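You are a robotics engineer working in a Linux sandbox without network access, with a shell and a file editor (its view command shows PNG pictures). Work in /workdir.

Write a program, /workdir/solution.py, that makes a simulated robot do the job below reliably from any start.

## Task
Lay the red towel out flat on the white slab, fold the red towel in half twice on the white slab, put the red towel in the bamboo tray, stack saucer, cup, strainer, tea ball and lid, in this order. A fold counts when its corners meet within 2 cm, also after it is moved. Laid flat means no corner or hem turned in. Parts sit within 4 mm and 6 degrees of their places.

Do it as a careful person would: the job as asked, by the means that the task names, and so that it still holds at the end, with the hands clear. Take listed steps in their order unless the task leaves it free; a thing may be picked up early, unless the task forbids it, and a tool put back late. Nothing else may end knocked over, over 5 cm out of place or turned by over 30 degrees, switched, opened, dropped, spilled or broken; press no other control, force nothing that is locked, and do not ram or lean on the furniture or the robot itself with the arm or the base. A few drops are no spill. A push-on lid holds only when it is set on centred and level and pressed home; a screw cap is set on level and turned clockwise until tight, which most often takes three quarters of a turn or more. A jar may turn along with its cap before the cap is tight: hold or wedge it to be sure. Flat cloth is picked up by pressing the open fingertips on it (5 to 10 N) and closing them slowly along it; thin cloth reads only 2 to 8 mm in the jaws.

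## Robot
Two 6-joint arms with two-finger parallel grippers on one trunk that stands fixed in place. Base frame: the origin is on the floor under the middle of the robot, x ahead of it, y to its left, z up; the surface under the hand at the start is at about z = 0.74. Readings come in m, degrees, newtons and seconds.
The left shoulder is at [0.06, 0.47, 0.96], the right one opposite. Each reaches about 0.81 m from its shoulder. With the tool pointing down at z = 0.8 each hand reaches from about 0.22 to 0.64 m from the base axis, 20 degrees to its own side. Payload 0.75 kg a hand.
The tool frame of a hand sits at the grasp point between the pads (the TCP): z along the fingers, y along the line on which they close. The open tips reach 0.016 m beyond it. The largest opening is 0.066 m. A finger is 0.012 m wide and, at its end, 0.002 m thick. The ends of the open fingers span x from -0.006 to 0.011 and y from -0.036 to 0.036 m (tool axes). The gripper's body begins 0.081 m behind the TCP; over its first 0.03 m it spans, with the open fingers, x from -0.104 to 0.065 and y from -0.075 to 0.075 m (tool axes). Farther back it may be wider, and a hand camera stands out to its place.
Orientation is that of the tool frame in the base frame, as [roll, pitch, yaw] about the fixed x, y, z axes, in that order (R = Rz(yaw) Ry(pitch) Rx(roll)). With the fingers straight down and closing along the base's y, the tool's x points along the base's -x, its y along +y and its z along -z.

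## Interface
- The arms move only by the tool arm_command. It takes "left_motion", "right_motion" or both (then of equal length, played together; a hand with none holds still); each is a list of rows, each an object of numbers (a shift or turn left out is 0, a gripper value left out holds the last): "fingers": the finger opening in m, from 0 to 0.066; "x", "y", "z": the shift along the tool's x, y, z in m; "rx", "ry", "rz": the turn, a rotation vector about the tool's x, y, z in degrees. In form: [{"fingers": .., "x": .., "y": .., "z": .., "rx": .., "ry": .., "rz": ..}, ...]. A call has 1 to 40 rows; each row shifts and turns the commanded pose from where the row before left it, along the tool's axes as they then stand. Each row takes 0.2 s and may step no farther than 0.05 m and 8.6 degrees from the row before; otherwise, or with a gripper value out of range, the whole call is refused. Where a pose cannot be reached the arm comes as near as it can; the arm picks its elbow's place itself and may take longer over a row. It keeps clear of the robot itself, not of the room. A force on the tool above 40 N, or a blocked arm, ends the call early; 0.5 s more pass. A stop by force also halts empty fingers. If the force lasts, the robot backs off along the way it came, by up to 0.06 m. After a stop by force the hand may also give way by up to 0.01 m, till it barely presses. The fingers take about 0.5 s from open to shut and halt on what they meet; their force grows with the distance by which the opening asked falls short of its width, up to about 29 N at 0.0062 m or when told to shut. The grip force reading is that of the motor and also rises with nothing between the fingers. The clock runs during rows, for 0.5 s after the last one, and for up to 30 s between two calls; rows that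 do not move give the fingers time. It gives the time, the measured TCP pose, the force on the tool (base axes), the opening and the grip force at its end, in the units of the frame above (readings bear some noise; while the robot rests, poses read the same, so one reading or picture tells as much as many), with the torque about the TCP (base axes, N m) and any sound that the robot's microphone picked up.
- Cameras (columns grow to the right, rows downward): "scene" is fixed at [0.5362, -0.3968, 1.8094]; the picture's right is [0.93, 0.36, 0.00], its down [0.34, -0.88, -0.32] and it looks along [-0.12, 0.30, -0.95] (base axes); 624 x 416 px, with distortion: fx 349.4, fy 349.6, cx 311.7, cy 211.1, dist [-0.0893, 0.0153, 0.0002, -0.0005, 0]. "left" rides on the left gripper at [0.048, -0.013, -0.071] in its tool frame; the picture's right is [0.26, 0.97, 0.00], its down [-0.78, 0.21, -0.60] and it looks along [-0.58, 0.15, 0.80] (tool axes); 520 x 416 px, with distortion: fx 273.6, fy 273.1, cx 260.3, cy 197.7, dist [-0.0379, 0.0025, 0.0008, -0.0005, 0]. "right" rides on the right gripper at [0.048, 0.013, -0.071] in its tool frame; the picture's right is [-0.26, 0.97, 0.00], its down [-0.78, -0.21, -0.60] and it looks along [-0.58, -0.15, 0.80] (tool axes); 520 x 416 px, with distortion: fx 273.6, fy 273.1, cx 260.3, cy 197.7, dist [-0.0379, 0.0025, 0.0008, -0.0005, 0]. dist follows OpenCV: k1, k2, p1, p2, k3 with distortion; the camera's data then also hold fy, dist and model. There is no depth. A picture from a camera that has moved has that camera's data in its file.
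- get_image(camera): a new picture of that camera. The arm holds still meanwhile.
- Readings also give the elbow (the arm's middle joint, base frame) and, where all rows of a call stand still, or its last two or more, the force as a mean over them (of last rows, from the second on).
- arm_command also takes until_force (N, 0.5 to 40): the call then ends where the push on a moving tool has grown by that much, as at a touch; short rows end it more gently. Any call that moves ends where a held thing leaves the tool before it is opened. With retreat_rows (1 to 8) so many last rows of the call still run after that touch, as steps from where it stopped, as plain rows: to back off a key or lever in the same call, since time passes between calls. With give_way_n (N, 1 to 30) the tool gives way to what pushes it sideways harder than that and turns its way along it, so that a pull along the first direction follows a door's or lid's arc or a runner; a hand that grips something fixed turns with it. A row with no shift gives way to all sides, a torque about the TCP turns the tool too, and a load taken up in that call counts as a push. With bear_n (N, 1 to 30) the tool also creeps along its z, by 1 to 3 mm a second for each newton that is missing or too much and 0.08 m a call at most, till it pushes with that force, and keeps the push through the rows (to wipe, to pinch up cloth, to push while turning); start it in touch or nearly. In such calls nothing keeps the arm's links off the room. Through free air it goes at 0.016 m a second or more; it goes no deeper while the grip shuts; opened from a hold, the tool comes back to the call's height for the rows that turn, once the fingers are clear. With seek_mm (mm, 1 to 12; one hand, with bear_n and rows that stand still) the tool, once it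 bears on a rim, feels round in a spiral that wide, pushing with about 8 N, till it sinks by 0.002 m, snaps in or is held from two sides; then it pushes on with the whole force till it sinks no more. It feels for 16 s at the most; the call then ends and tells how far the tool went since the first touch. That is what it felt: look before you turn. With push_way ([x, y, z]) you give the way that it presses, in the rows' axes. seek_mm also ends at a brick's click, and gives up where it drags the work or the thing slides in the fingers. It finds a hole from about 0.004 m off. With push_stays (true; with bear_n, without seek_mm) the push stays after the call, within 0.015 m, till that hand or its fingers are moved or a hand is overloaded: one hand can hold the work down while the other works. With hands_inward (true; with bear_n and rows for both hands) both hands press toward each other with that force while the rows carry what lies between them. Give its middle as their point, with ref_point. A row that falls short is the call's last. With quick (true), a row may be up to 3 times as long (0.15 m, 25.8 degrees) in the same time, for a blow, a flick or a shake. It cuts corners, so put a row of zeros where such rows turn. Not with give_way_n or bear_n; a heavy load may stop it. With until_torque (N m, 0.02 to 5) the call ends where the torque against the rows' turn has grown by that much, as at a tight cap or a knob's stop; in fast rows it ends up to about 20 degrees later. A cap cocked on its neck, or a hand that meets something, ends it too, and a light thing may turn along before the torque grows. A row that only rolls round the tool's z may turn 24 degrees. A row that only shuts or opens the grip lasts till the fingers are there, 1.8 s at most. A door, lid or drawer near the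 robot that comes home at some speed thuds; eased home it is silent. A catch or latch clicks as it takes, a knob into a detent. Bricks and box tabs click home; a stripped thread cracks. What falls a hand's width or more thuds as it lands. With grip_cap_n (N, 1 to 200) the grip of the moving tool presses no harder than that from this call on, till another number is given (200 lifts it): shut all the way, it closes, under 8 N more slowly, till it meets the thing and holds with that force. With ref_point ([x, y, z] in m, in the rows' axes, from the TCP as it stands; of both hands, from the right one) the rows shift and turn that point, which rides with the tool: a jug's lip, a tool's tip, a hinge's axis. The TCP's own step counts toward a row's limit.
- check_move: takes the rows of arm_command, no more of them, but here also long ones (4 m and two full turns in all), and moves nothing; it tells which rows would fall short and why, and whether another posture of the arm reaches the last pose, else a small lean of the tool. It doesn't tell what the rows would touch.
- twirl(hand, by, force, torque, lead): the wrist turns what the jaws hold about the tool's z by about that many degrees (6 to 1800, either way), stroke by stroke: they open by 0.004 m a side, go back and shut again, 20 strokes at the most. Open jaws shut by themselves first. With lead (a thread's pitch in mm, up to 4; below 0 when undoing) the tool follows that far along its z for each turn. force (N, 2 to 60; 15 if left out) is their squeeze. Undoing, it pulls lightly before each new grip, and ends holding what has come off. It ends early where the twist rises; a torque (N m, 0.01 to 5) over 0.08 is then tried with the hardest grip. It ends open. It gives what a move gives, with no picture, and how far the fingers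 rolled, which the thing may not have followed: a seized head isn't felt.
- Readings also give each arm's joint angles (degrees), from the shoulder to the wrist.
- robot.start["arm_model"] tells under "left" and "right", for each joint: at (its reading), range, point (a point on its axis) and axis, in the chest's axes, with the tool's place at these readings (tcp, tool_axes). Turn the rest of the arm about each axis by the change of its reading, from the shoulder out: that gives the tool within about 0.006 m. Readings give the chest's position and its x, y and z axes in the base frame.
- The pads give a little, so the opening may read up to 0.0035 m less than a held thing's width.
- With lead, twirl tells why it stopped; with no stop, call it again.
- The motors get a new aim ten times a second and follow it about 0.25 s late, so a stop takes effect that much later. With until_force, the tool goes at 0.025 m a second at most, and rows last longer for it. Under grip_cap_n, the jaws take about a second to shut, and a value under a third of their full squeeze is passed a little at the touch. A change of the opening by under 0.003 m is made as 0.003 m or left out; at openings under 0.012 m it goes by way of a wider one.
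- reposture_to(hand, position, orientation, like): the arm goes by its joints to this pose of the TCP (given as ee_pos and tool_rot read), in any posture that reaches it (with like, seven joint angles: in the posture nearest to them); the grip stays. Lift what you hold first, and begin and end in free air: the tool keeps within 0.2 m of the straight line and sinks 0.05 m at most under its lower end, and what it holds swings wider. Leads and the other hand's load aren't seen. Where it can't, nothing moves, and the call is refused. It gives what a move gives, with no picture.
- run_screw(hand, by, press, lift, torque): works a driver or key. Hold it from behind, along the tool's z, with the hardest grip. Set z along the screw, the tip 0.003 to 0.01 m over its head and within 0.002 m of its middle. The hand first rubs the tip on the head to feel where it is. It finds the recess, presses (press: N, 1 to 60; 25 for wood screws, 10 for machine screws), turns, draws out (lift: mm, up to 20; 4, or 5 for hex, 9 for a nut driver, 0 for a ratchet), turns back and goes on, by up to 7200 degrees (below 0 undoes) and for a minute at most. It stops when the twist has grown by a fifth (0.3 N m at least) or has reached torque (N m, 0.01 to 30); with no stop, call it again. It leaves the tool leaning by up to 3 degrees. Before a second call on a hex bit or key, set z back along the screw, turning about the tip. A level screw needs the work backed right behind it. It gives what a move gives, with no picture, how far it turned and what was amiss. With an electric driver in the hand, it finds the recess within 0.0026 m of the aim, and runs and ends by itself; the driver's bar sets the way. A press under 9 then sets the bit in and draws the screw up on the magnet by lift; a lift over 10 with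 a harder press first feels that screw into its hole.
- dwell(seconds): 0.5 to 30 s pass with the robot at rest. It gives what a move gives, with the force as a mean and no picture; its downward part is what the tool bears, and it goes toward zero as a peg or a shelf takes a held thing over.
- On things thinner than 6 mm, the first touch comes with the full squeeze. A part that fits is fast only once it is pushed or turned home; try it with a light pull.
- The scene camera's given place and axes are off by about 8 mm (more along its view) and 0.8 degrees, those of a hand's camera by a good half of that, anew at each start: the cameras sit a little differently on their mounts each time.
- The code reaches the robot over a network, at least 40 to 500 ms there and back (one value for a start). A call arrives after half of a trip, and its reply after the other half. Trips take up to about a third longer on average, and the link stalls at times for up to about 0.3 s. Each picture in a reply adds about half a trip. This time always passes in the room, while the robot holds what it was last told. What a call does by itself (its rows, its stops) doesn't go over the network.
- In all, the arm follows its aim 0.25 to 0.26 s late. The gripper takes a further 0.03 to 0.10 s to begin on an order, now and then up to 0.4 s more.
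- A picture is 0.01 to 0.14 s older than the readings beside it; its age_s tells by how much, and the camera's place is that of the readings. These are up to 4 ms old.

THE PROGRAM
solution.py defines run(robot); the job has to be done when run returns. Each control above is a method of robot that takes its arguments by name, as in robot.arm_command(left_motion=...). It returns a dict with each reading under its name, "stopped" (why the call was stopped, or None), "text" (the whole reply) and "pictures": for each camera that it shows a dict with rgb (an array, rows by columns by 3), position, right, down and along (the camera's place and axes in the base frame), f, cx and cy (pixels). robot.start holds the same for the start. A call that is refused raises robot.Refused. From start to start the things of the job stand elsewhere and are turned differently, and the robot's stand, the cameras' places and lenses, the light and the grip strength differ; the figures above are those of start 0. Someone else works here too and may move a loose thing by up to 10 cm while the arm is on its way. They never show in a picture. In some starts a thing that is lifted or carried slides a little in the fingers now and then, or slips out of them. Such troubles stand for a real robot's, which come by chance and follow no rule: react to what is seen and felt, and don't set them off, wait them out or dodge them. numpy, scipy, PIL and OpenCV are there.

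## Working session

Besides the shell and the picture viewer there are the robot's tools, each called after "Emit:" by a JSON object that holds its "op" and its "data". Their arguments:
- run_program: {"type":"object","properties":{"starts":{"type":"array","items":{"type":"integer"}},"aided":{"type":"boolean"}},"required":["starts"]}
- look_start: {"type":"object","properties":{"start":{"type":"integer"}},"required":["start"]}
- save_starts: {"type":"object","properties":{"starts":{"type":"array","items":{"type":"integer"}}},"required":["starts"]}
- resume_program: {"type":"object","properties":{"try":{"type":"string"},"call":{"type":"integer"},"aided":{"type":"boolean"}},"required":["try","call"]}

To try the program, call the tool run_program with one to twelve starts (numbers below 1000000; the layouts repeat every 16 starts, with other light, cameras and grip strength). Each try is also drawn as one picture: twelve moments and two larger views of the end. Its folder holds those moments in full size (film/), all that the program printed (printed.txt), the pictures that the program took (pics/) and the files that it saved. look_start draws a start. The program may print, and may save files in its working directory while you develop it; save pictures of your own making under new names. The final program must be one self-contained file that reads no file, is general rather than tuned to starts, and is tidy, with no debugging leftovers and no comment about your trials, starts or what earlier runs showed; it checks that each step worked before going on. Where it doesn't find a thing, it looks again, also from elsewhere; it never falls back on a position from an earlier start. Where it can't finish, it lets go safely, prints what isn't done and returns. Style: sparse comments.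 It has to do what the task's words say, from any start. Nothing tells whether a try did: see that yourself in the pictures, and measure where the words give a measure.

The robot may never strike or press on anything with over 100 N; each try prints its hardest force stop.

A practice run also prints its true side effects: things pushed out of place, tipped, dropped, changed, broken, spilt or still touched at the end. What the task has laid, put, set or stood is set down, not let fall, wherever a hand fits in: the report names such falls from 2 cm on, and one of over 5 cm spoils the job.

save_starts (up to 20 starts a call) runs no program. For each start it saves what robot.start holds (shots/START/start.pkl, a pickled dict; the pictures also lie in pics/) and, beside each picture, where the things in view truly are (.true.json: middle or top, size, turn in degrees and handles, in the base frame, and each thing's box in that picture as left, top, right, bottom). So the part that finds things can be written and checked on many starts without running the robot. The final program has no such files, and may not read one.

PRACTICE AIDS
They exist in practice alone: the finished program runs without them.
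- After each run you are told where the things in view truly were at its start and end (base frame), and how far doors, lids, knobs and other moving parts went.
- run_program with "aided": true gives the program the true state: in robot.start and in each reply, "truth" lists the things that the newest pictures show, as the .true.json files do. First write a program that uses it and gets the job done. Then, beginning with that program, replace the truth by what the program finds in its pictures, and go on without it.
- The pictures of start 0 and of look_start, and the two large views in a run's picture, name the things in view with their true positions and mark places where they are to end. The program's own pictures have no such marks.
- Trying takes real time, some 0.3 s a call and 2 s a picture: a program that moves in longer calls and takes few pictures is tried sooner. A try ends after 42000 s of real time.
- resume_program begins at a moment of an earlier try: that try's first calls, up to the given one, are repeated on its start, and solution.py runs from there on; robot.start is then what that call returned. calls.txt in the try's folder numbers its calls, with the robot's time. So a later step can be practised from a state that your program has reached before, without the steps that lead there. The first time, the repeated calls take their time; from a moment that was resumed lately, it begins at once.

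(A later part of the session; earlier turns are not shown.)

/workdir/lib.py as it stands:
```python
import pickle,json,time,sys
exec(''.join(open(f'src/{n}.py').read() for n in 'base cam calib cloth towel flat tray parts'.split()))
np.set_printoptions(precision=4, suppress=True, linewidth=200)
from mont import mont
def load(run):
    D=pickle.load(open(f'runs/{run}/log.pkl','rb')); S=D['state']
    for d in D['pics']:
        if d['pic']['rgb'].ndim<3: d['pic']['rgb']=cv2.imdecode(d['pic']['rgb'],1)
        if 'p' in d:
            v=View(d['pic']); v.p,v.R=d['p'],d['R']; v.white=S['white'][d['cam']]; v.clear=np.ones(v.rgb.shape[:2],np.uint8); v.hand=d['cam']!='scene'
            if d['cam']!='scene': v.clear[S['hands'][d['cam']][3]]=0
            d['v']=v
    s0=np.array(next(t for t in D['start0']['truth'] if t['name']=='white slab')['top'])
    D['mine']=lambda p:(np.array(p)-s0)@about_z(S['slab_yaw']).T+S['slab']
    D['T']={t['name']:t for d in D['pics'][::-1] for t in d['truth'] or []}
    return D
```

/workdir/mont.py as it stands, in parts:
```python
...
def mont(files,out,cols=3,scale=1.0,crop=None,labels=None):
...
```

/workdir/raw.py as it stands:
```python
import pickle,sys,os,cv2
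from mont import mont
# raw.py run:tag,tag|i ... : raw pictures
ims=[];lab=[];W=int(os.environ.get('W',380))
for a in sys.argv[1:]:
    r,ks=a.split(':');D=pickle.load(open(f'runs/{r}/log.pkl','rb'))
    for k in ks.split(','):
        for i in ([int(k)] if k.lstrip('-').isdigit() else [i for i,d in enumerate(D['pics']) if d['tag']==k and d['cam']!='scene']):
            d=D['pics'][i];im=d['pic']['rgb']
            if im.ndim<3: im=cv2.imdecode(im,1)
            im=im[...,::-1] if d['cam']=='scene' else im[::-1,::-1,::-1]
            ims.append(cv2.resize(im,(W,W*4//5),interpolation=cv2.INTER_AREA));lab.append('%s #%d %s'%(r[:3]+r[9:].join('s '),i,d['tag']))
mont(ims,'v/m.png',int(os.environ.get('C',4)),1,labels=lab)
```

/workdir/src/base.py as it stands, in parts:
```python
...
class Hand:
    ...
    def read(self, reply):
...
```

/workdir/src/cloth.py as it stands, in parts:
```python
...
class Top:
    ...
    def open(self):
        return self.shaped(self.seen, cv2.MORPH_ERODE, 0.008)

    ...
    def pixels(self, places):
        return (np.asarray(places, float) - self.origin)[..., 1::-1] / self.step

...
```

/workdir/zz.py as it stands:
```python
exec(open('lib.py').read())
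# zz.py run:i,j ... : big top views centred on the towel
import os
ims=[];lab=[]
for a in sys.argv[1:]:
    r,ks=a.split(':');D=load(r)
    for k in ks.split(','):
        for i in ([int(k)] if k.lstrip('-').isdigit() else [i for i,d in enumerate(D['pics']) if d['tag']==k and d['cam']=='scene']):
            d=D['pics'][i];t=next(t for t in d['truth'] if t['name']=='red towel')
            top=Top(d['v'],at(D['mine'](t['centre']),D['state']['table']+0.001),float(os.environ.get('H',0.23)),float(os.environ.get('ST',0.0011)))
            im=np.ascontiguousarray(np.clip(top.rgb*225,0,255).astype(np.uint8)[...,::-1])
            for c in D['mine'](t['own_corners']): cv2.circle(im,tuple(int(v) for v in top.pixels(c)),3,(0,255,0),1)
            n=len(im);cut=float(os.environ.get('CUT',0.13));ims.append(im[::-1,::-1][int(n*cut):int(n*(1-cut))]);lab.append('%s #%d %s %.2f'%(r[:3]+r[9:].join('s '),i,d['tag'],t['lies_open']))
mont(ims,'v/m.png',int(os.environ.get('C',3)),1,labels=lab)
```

View /workdir/v/m.png

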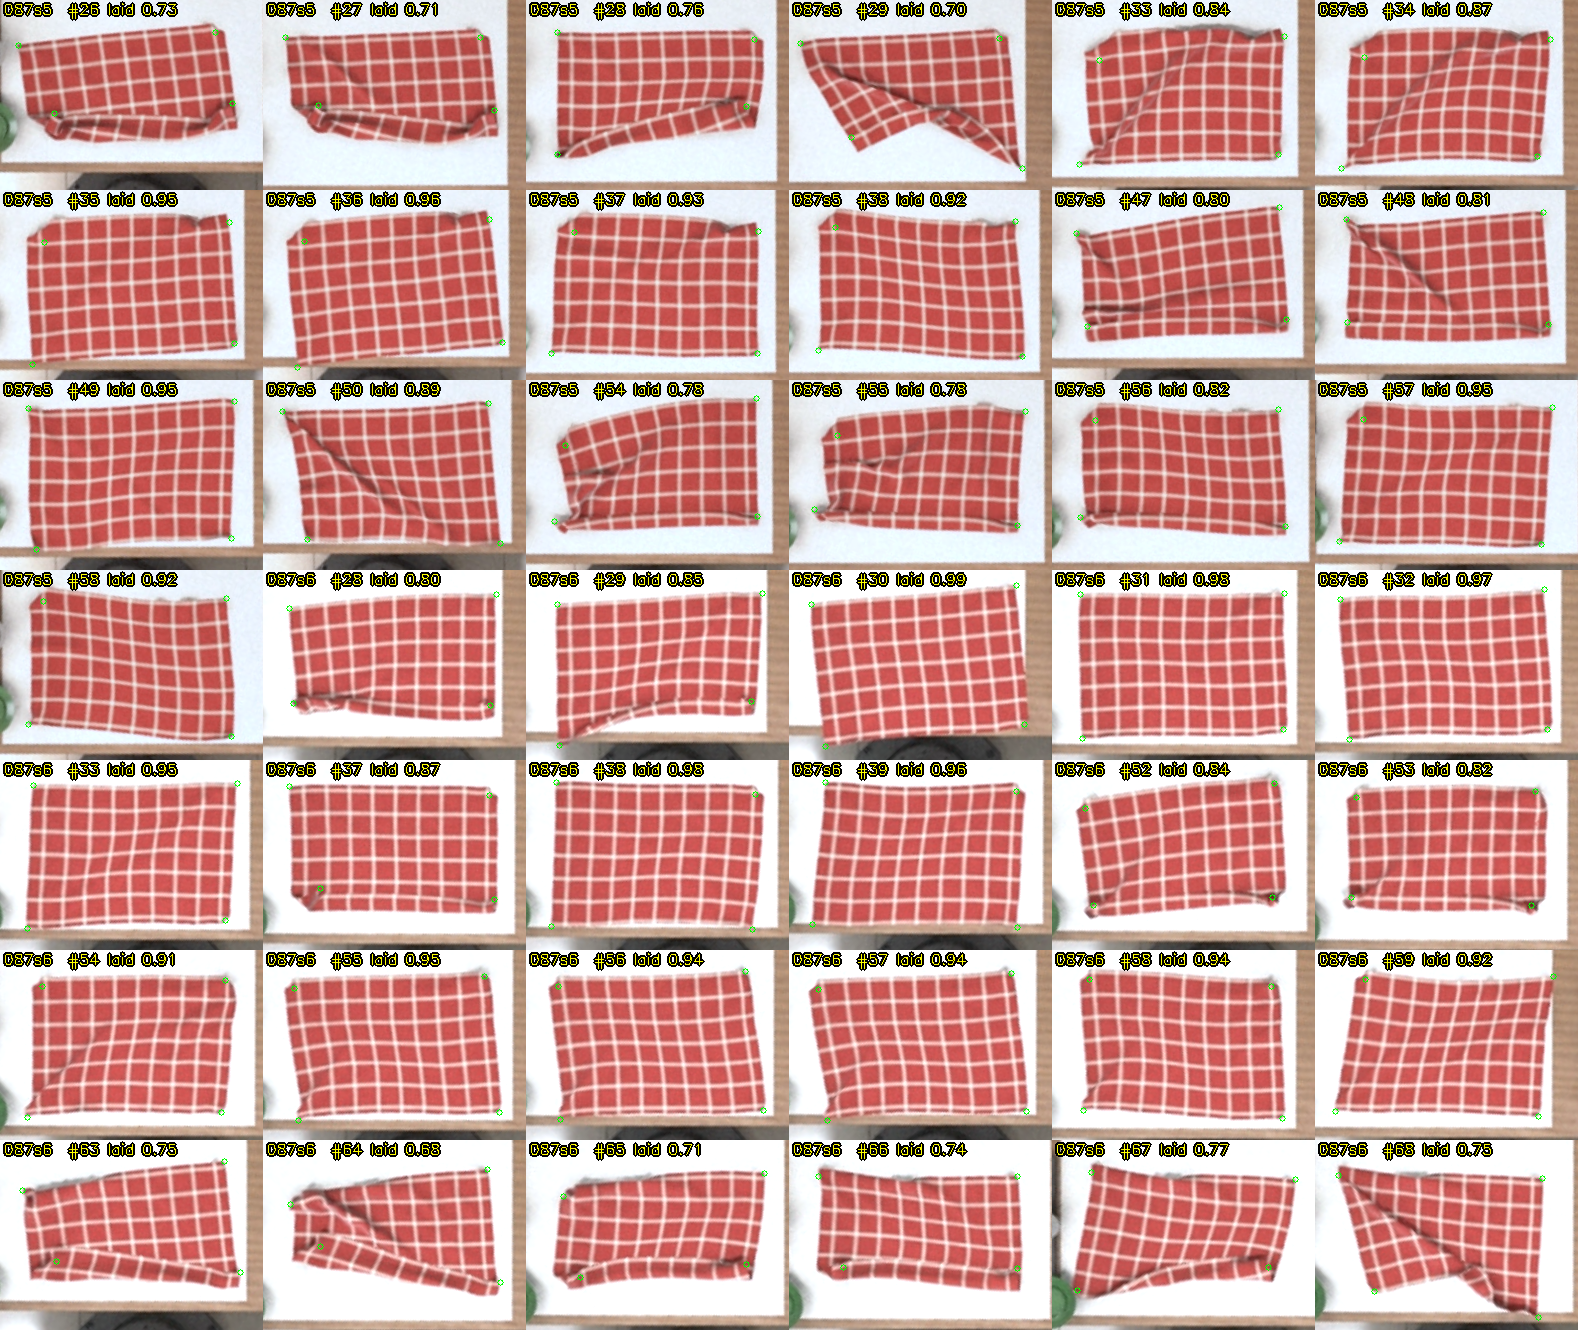

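```bash
cd /workdir && for s in 0 2 4 7 8 11; do echo "== $s"; sed -n '/\[slid/,$p' runs/087_start$s/mine.txt | grep -v -E "border|RESULT slip|^  \[fold" | cut -c1-210; done; H=0.27 ST=0.0019 C=6 CUT=0.05 python3 zz.py 087_start10:slid 087_start7:slid 087_start8:slid 087_start0:slid,fold1 087_start2:slid 087_start4:fold1 087_start11:fold1; cp v/m.png v/a.png; W=284 C=6 python3 raw.py 087_start7:corner 087_start8:corner 087_start0:tail1,over1,fold1 087_start2:tail1 087_start4:over1,fold1 087_start11:over1,fold1; cat > cat2.py <<'E'
import cv2,numpy as np
a,b=cv2.imread('v/a.png'),cv2.imread('v/m.png');W=max(a.shape[1],b.shape[1]);cv2.imwrite('v/m.png',np.concatenate([cv2.copyMakeBorder(i,0,0,0,W-i.shape[1],0) for i in(a,b)]))
E
python3 cat2.py
```

```text
== 0
  [slid t=188] [[521, 165, 4], [643, -201, 1], [398, -298, 2], [277, 60, 21]] open 0.96 top 0.761
   sheet 1.002 yaw 18 [ 97. 108.  97. 107.] [ 7. 10.  2.  4.] [4. 5. 9. 5.]
    corner left [520. 164.] yaw -68 legs 55
    corner right [271.  58.] yaw -66 legs 37
  pinch left [0.5131 0.1461] tilt 0 down [2.4 0.2 2.3] shut [ 0.5  1.2 -0.7] gap 0.0018 t 215.9
  pinch right [0.2888 0.0512] tilt 0 down [3.5 3.1 6.7] shut [ 2.4 -1.5  0.1] gap 0.0019 t 215.9
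   peel width 0.270 apart 0.252
hang t=228 pairs 362 372 cross 261 213 all 444 [[-70, 133, 412], [-35, 92, 54], [35, -107, 84], [-73, -126, 439]] hands [-65, 125, 407] [-69, -121, 411] 0.0018 0.0018
    tail1 left [327. -39.] yaw 47 legs 36
    tail1 right [ 536. -193.] yaw 65 legs 16
tail t=236 pairs 80 93 cross 256 206 all 256 [[43, 155, 67], [1, 127, 4], [40, -75, 1], [-1, -97, 82]] hands [48, 149, 59] [4, -91, 53] 0.0018 0.0018
    over1 left [328. -41.] yaw 52 legs 29
    over1 right [ 576. -173.] yaw 80 legs 12
down t=242 pairs 13 73 cross 265 202 all 270 [[8, 134, 14], [1, 138, 4], [5, -64, 4], [0, -131, 32]] hands [10, 124, 8] [5, -118, 5] 0.0016 0.0018
   sheet 0.886 yaw 51 [106. 120. 124. 105.] [25. 52. 21. 13.] [ 5. 14. 22.  5.]
RESULT fold1 t=255 pairs 28 63 cross 230 202 all 247 [[-22, 122, 6], [1, 138, 4], [5, -64, 3], [-18, -105, 45]]
== 2
  [slid t=221] [[653, -198, 11], [509, 165, 3], [275, 52, 1], [394, -287, 1]] open 0.97 top 0.755
   sheet 1.013 yaw 21 [104. 119. 110.  79.] [10. 20. -2. -2.] [11.  6.  5.  7.]
    corner left [509. 168.] yaw -68 legs 50
    corner right [268.  66.] yaw -76 legs 36
  pinch left [0.5014 0.1508] tilt 0 down [-0.7 -0.3 -1. ] shut [-0.4 -0.5 -1.1] gap 0.0017 t 237.0
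  pinch right [0.2852 0.0588] tilt 0 down [ 1.3 -0.   0.9] shut [3.7 2.4 3.2] gap 0.0035 t 237.0
   peel width 0.262 apart 0.247
hang t=249 pairs 378 342 cross 247 254 all 439 [[-44, 75, 37], [-70, 124, 411], [-77, -129, 424], [-98, -161, 84]] hands [-68, 119, 410] [-71, -125, 412] 0.0012 0.0035
    tail1 left [324. -72.] yaw 61 legs 16
    tail1 right [ 504. -193.] yaw 55 legs 16
tail t=257 pairs 110 94 cross 273 252 all 331 [[4, 110, 1], [83, 154, 62], [32, -92, 65], [3, -163, 10]] hands [87, 149, 59] [37, -89, 54] 0.0012 0.0032
hang t=264 pairs 380 341 cross 257 254 all 443 [[-50, 81, 36], [-69, 127, 413], [-76, -127, 422], [-86, -168, 84]] hands [-66, 122, 411] [-71, -123, 412] 0.0012 0.0032
    tail1 left [322. -78.] yaw 63 legs 17
    tail1 right [ 500. -191.] yaw 57 legs 16
tail t=272 pairs 114 93 cross 272 254 all 333 [[5, 106, 1], [91, 152, 60], [33, -95, 64], [3, -165, 10]] hands [94, 146, 57] [38, -91, 54] 0.0012 0.0032
hang t=279 pairs 381 343 cross 257 255 all 444 [[-41, 80, 35], [-69, 127, 412], [-75, -128, 421], [-88, -168, 81]] hands [-66, 121, 409] [-69, -123, 411] 0.0012 0.0032
    tail1 left [322. -75.] yaw 61 legs 17
    tail1 right [ 497. -192.] yaw 55 legs 15
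tail t=287 pairs 112 93 cross 273 253 all 333 [[4, 105, 1], [86, 151, 62], [34, -96, 64], [5, -167, 10]] hands [90, 146, 58] [40, -92, 54] 0.0012 0.0032
== 4
  [slid t=272] [[650, -200, 2], [517, 167, 1], [267, 59, 1], [396, -288, 1]] open 0.97 top 0.756
   sheet 0.995 yaw 19 [105.  87. 111.  98.] [ 4. 18.  3.  1.] [ 6. 10.  6.  8.]
    corner left [517. 169.] yaw -68 legs 51
    corner right [271.  61.] yaw -66 legs 49
  pinch left [0.5103 0.1515] tilt 0 down [-3.9  1.6 -0.6] shut [-0.5 -2.1 -0.6] gap 0.0011 t 290.6
  pinch right [0.2884 0.0537] tilt 0 down [-0.7  0.  -0.6] shut [0.1 3.8 0.6] gap 0.0023 t 290.6
   peel width 0.269 apart 0.252
hang t=303 pairs 379 345 cross 253 255 all 448 [[-44, 101, 35], [-69, 122, 413], [-79, -132, 416], [-38, -149, 74]] hands [-71, 122, 411] [-69, -121, 414] 0.0008 0.0019
    tail1 left [313. -44.] yaw 53 legs 56
    tail1 right [ 522. -201.] yaw 55 legs 33
tail t=311 pairs 92 66 cross 263 254 all 295 [[0, 130, 2], [67, 152, 60], [20, -98, 57], [15, -133, 1]] hands [66, 153, 58] [32, -89, 55] 0.0008 0.0019
    over1 left [313. -44.] yaw 55 legs 37
    over1 right [ 519. -201.] yaw 53 legs 32
down t=316 pairs 14 12 cross 261 256 all 261 [[-1, 128, 2], [6, 124, 13], [3, -132, 5], [14, -132, 1]] hands [6, 126, 11] [7, -118, 7] 0.0008 0.0019
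   sheet 0.988 yaw 51 [100. 101.  87. 116.] [ 6. 12. 25. -7.] [ 4.  3. 16. 12.]
RESULT fold1 t=329 pairs 8 21 cross 261 263 all 268 [[-1, 128, 1], [-3, 136, 1], [-6, -127, 6], [14, -132, 1]]
== 7
  [slid t=375] [[510, 163, 1], [651, -195, 1], [398, -299, 3], [269, 69, 13]] open 0.95 top 0.754
   sheet 0.975 yaw 22 [ 98.  89. 100.  92.] [11.  5. -1.  8.] [4. 7. 4. 8.]
    corner left [507. 163.] yaw -64 legs 48
    corner right [265.  67.] yaw -68 legs 45
  pinch left [0.5   0.146] tilt 0 down [-0.6  0.8 -0.5] shut [ 1.6 -0.3 -0.6] gap 0.0018 t 395.3
  pinch right [0.2828 0.0592] tilt 0 down [3.1 3.1 5.8] shut [1.5 0.5 0.2] gap 0.0 t 395.3
== 8
  [slid t=211] [[513, 112, 5], [782, -158, 1], [584, -341, 6], [309, -72, 1]] open 0.96 top 0.749
   sheet 0.984 yaw 45 [ 95. 104.  89. 107.] [ 2.  9. -1. 10.] [ 6. 10. 13.  8.]
    corner left [517. 110.] yaw -50 legs 51
    corner right [308. -71.] yaw -48 legs 50
  pinch left [0.5159 0.0909] tilt 2 down [2.4 1.4 1.5] shut [-3.1 -1.8  0.2] gap 0.0017 t 236.6
  pinch right [ 0.327  -0.0725] tilt 0 down [1.3 0.1 1.3] shut [ 0.  -1.7  1.2] gap 0.0 t 236.6
== 11
  [slid t=594] [[311, 50, 8], [503, -265, 1], [720, -163, 1], [542, 187, 1]] open 0.95 top 0.757
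   sheet 0.985 yaw 28 [ 98.  77. 106. 100.] [ 6. 24. 13.  1.] [ 5.  9.  9. 10.]
    corner left [543. 186.] yaw -61 legs 54
    corner right [314.  46.] yaw -53 legs 33
  pinch left [0.5382 0.1676] tilt 0 down [ 0.4  0.3 -1.3] shut [-0.7 -1.8 -1.1] gap 0.0014 t 610.9
  pinch right [0.3325 0.0419] tilt 0 down [-0.2  0.4 -0.2] shut [-0.1  0.3 -0.3] gap 0.0016 t 610.9
   peel width 0.268 apart 0.253
hang t=623 pairs 354 363 cross 261 260 all 441 [[-79, -131, 416], [-28, -142, 66], [-87, 111, 48], [-72, 130, 410]] hands [-69, 127, 410] [-69, -121, 412] 0.0012 0.0016
    tail1 left [341. -41.] yaw 51 legs 53
    tail1 right [ 535. -191.] yaw 53 legs 25
tail t=631 pairs 58 88 cross 260 233 all 260 [[24, -115, 58], [27, -106, 1], [1, 125, 8], [70, 140, 60]] hands [72, 137, 58] [35, -109, 53] 0.0012 0.0016
hang t=638 pairs 348 363 cross 261 262 all 440 [[-79, -131, 419], [-6, -149, 79], [-84, 99, 44], [-75, 130, 406]] hands [-71, 126, 406] [-70, -121, 415] 0.0012 0.0016
    tail1 left [345. -39.] yaw 51 legs 54
    tail1 right [ 538. -192.] yaw 53 legs 29
tail t=646 pairs 57 84 cross 261 235 all 263 [[25, -114, 58], [23, -109, 1], [1, 124, 7], [64, 144, 58]] hands [66, 141, 57] [35, -107, 52] 0.0012 0.0016
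hang t=652 pairs 351 363 cross 263 264 all 442 [[-78, -131, 421], [-19, -149, 75], [-87, 105, 48], [-74, 131, 410]] hands [-70, 127, 410] [-70, -122, 414] 0.0012 0.0016
    tail1 left [344. -38.] yaw 49 legs 55
    tail1 right [ 552. -203.] yaw 55 legs 34
tail t=660 pairs 71 83 cross 260 270 all 298 [[23, -105, 64], [2, -135, 3], [-1, 135, 7], [62, 152, 59]] hands [65, 149, 57] [33, -99, 56] 0.0012 0.0016
    over1 left [345. -39.] yaw 48 legs 43
    over1 right [ 548. -202.] yaw 54 legs 38
down t=665 pairs 10 11 cross 265 271 all 271 [[-2, -133, 8], [-6, -139, 1], [-2, 132, 1], [7, 132, 7]] hands [8, 128, 7] [3, -121, 5] 0.0012 0.0016
   sheet 0.965 yaw 50 [126. 114. 108. 107.] [23.  6. 38. -7.] [ 9. 13.  5. 14.]
RESULT fold1 t=677 pairs 14 7 cross 261 273 all 273 [[-10, -130, 1], [-1, -140, 7], [-2, 133, 1], [5, 131, 3]]
```

View /workdir/v/m.png

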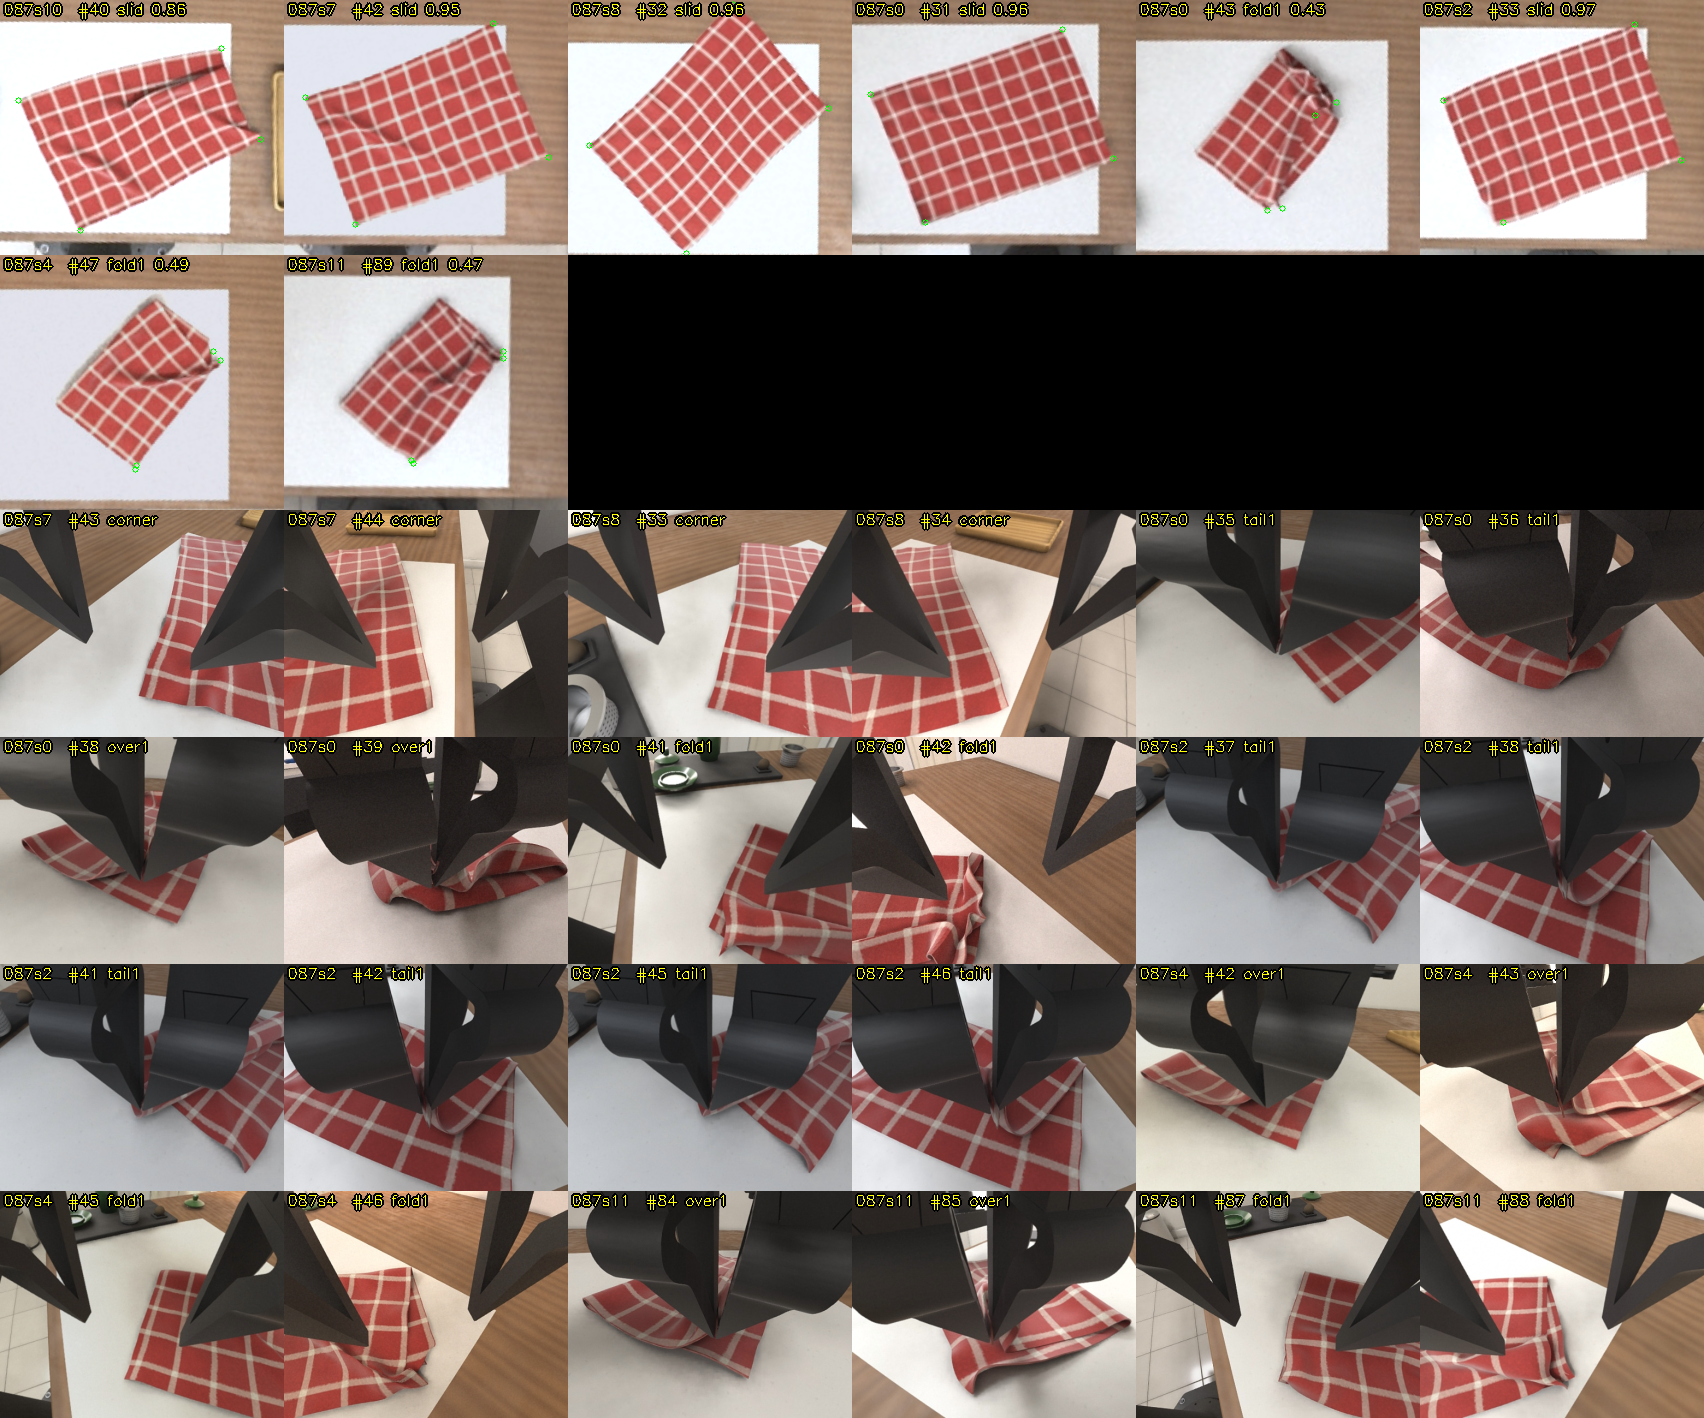

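```bash
cd /workdir && cat > hz.py <<'E'
exec(open('lib.py').read())
import os
# hz.py run:tag : scene crops round the towel
ims=[];lab=[]
for a in sys.argv[1:]:
    r,ks=a.split(':');D=load(r)
    for k in ks.split(','):
        for i in ([int(k)] if k.lstrip('-').isdigit() else [i for i,d in enumerate(D['pics']) if d['tag']==k and d['cam']=='scene'][:int(os.environ.get('N',9))]):
            d=D['pics'][i];t=next(t for t in d['truth'] if t['name']=='red towel');px=d['v'].pixels(D['mine'](t['own_corners']));c=d['v'].pixels(D['mine'](t['centre'])).astype(int);H=int(os.environ.get('H',75));Z=400/(2*H)
            im=cv2.resize(np.ascontiguousarray(d['pic']['rgb'][c[1]-H:c[1]+H,c[0]-H:c[0]+H,::-1]),None,fx=Z,fy=Z,interpolation=cv2.INTER_CUBIC)
            for p in px: cv2.circle(im,tuple(int(v) for v in (p-c+H+.5)*Z),4,(0,255,0),1)
            ims.append(im);lab.append('%s #%d %s'%(r[:3]+r[9:].join('s '),i,d['tag']))
mont(ims,'v/m.png',4,1,labels=lab)
E
N=1 python3 hz.py 087_start0:hang 087_start2:hang 087_start4:hang 087_start11:hang 087_start0:tail 087_start2:tail 087_start4:tail 087_start11:tail
```

```text
(no output)
```

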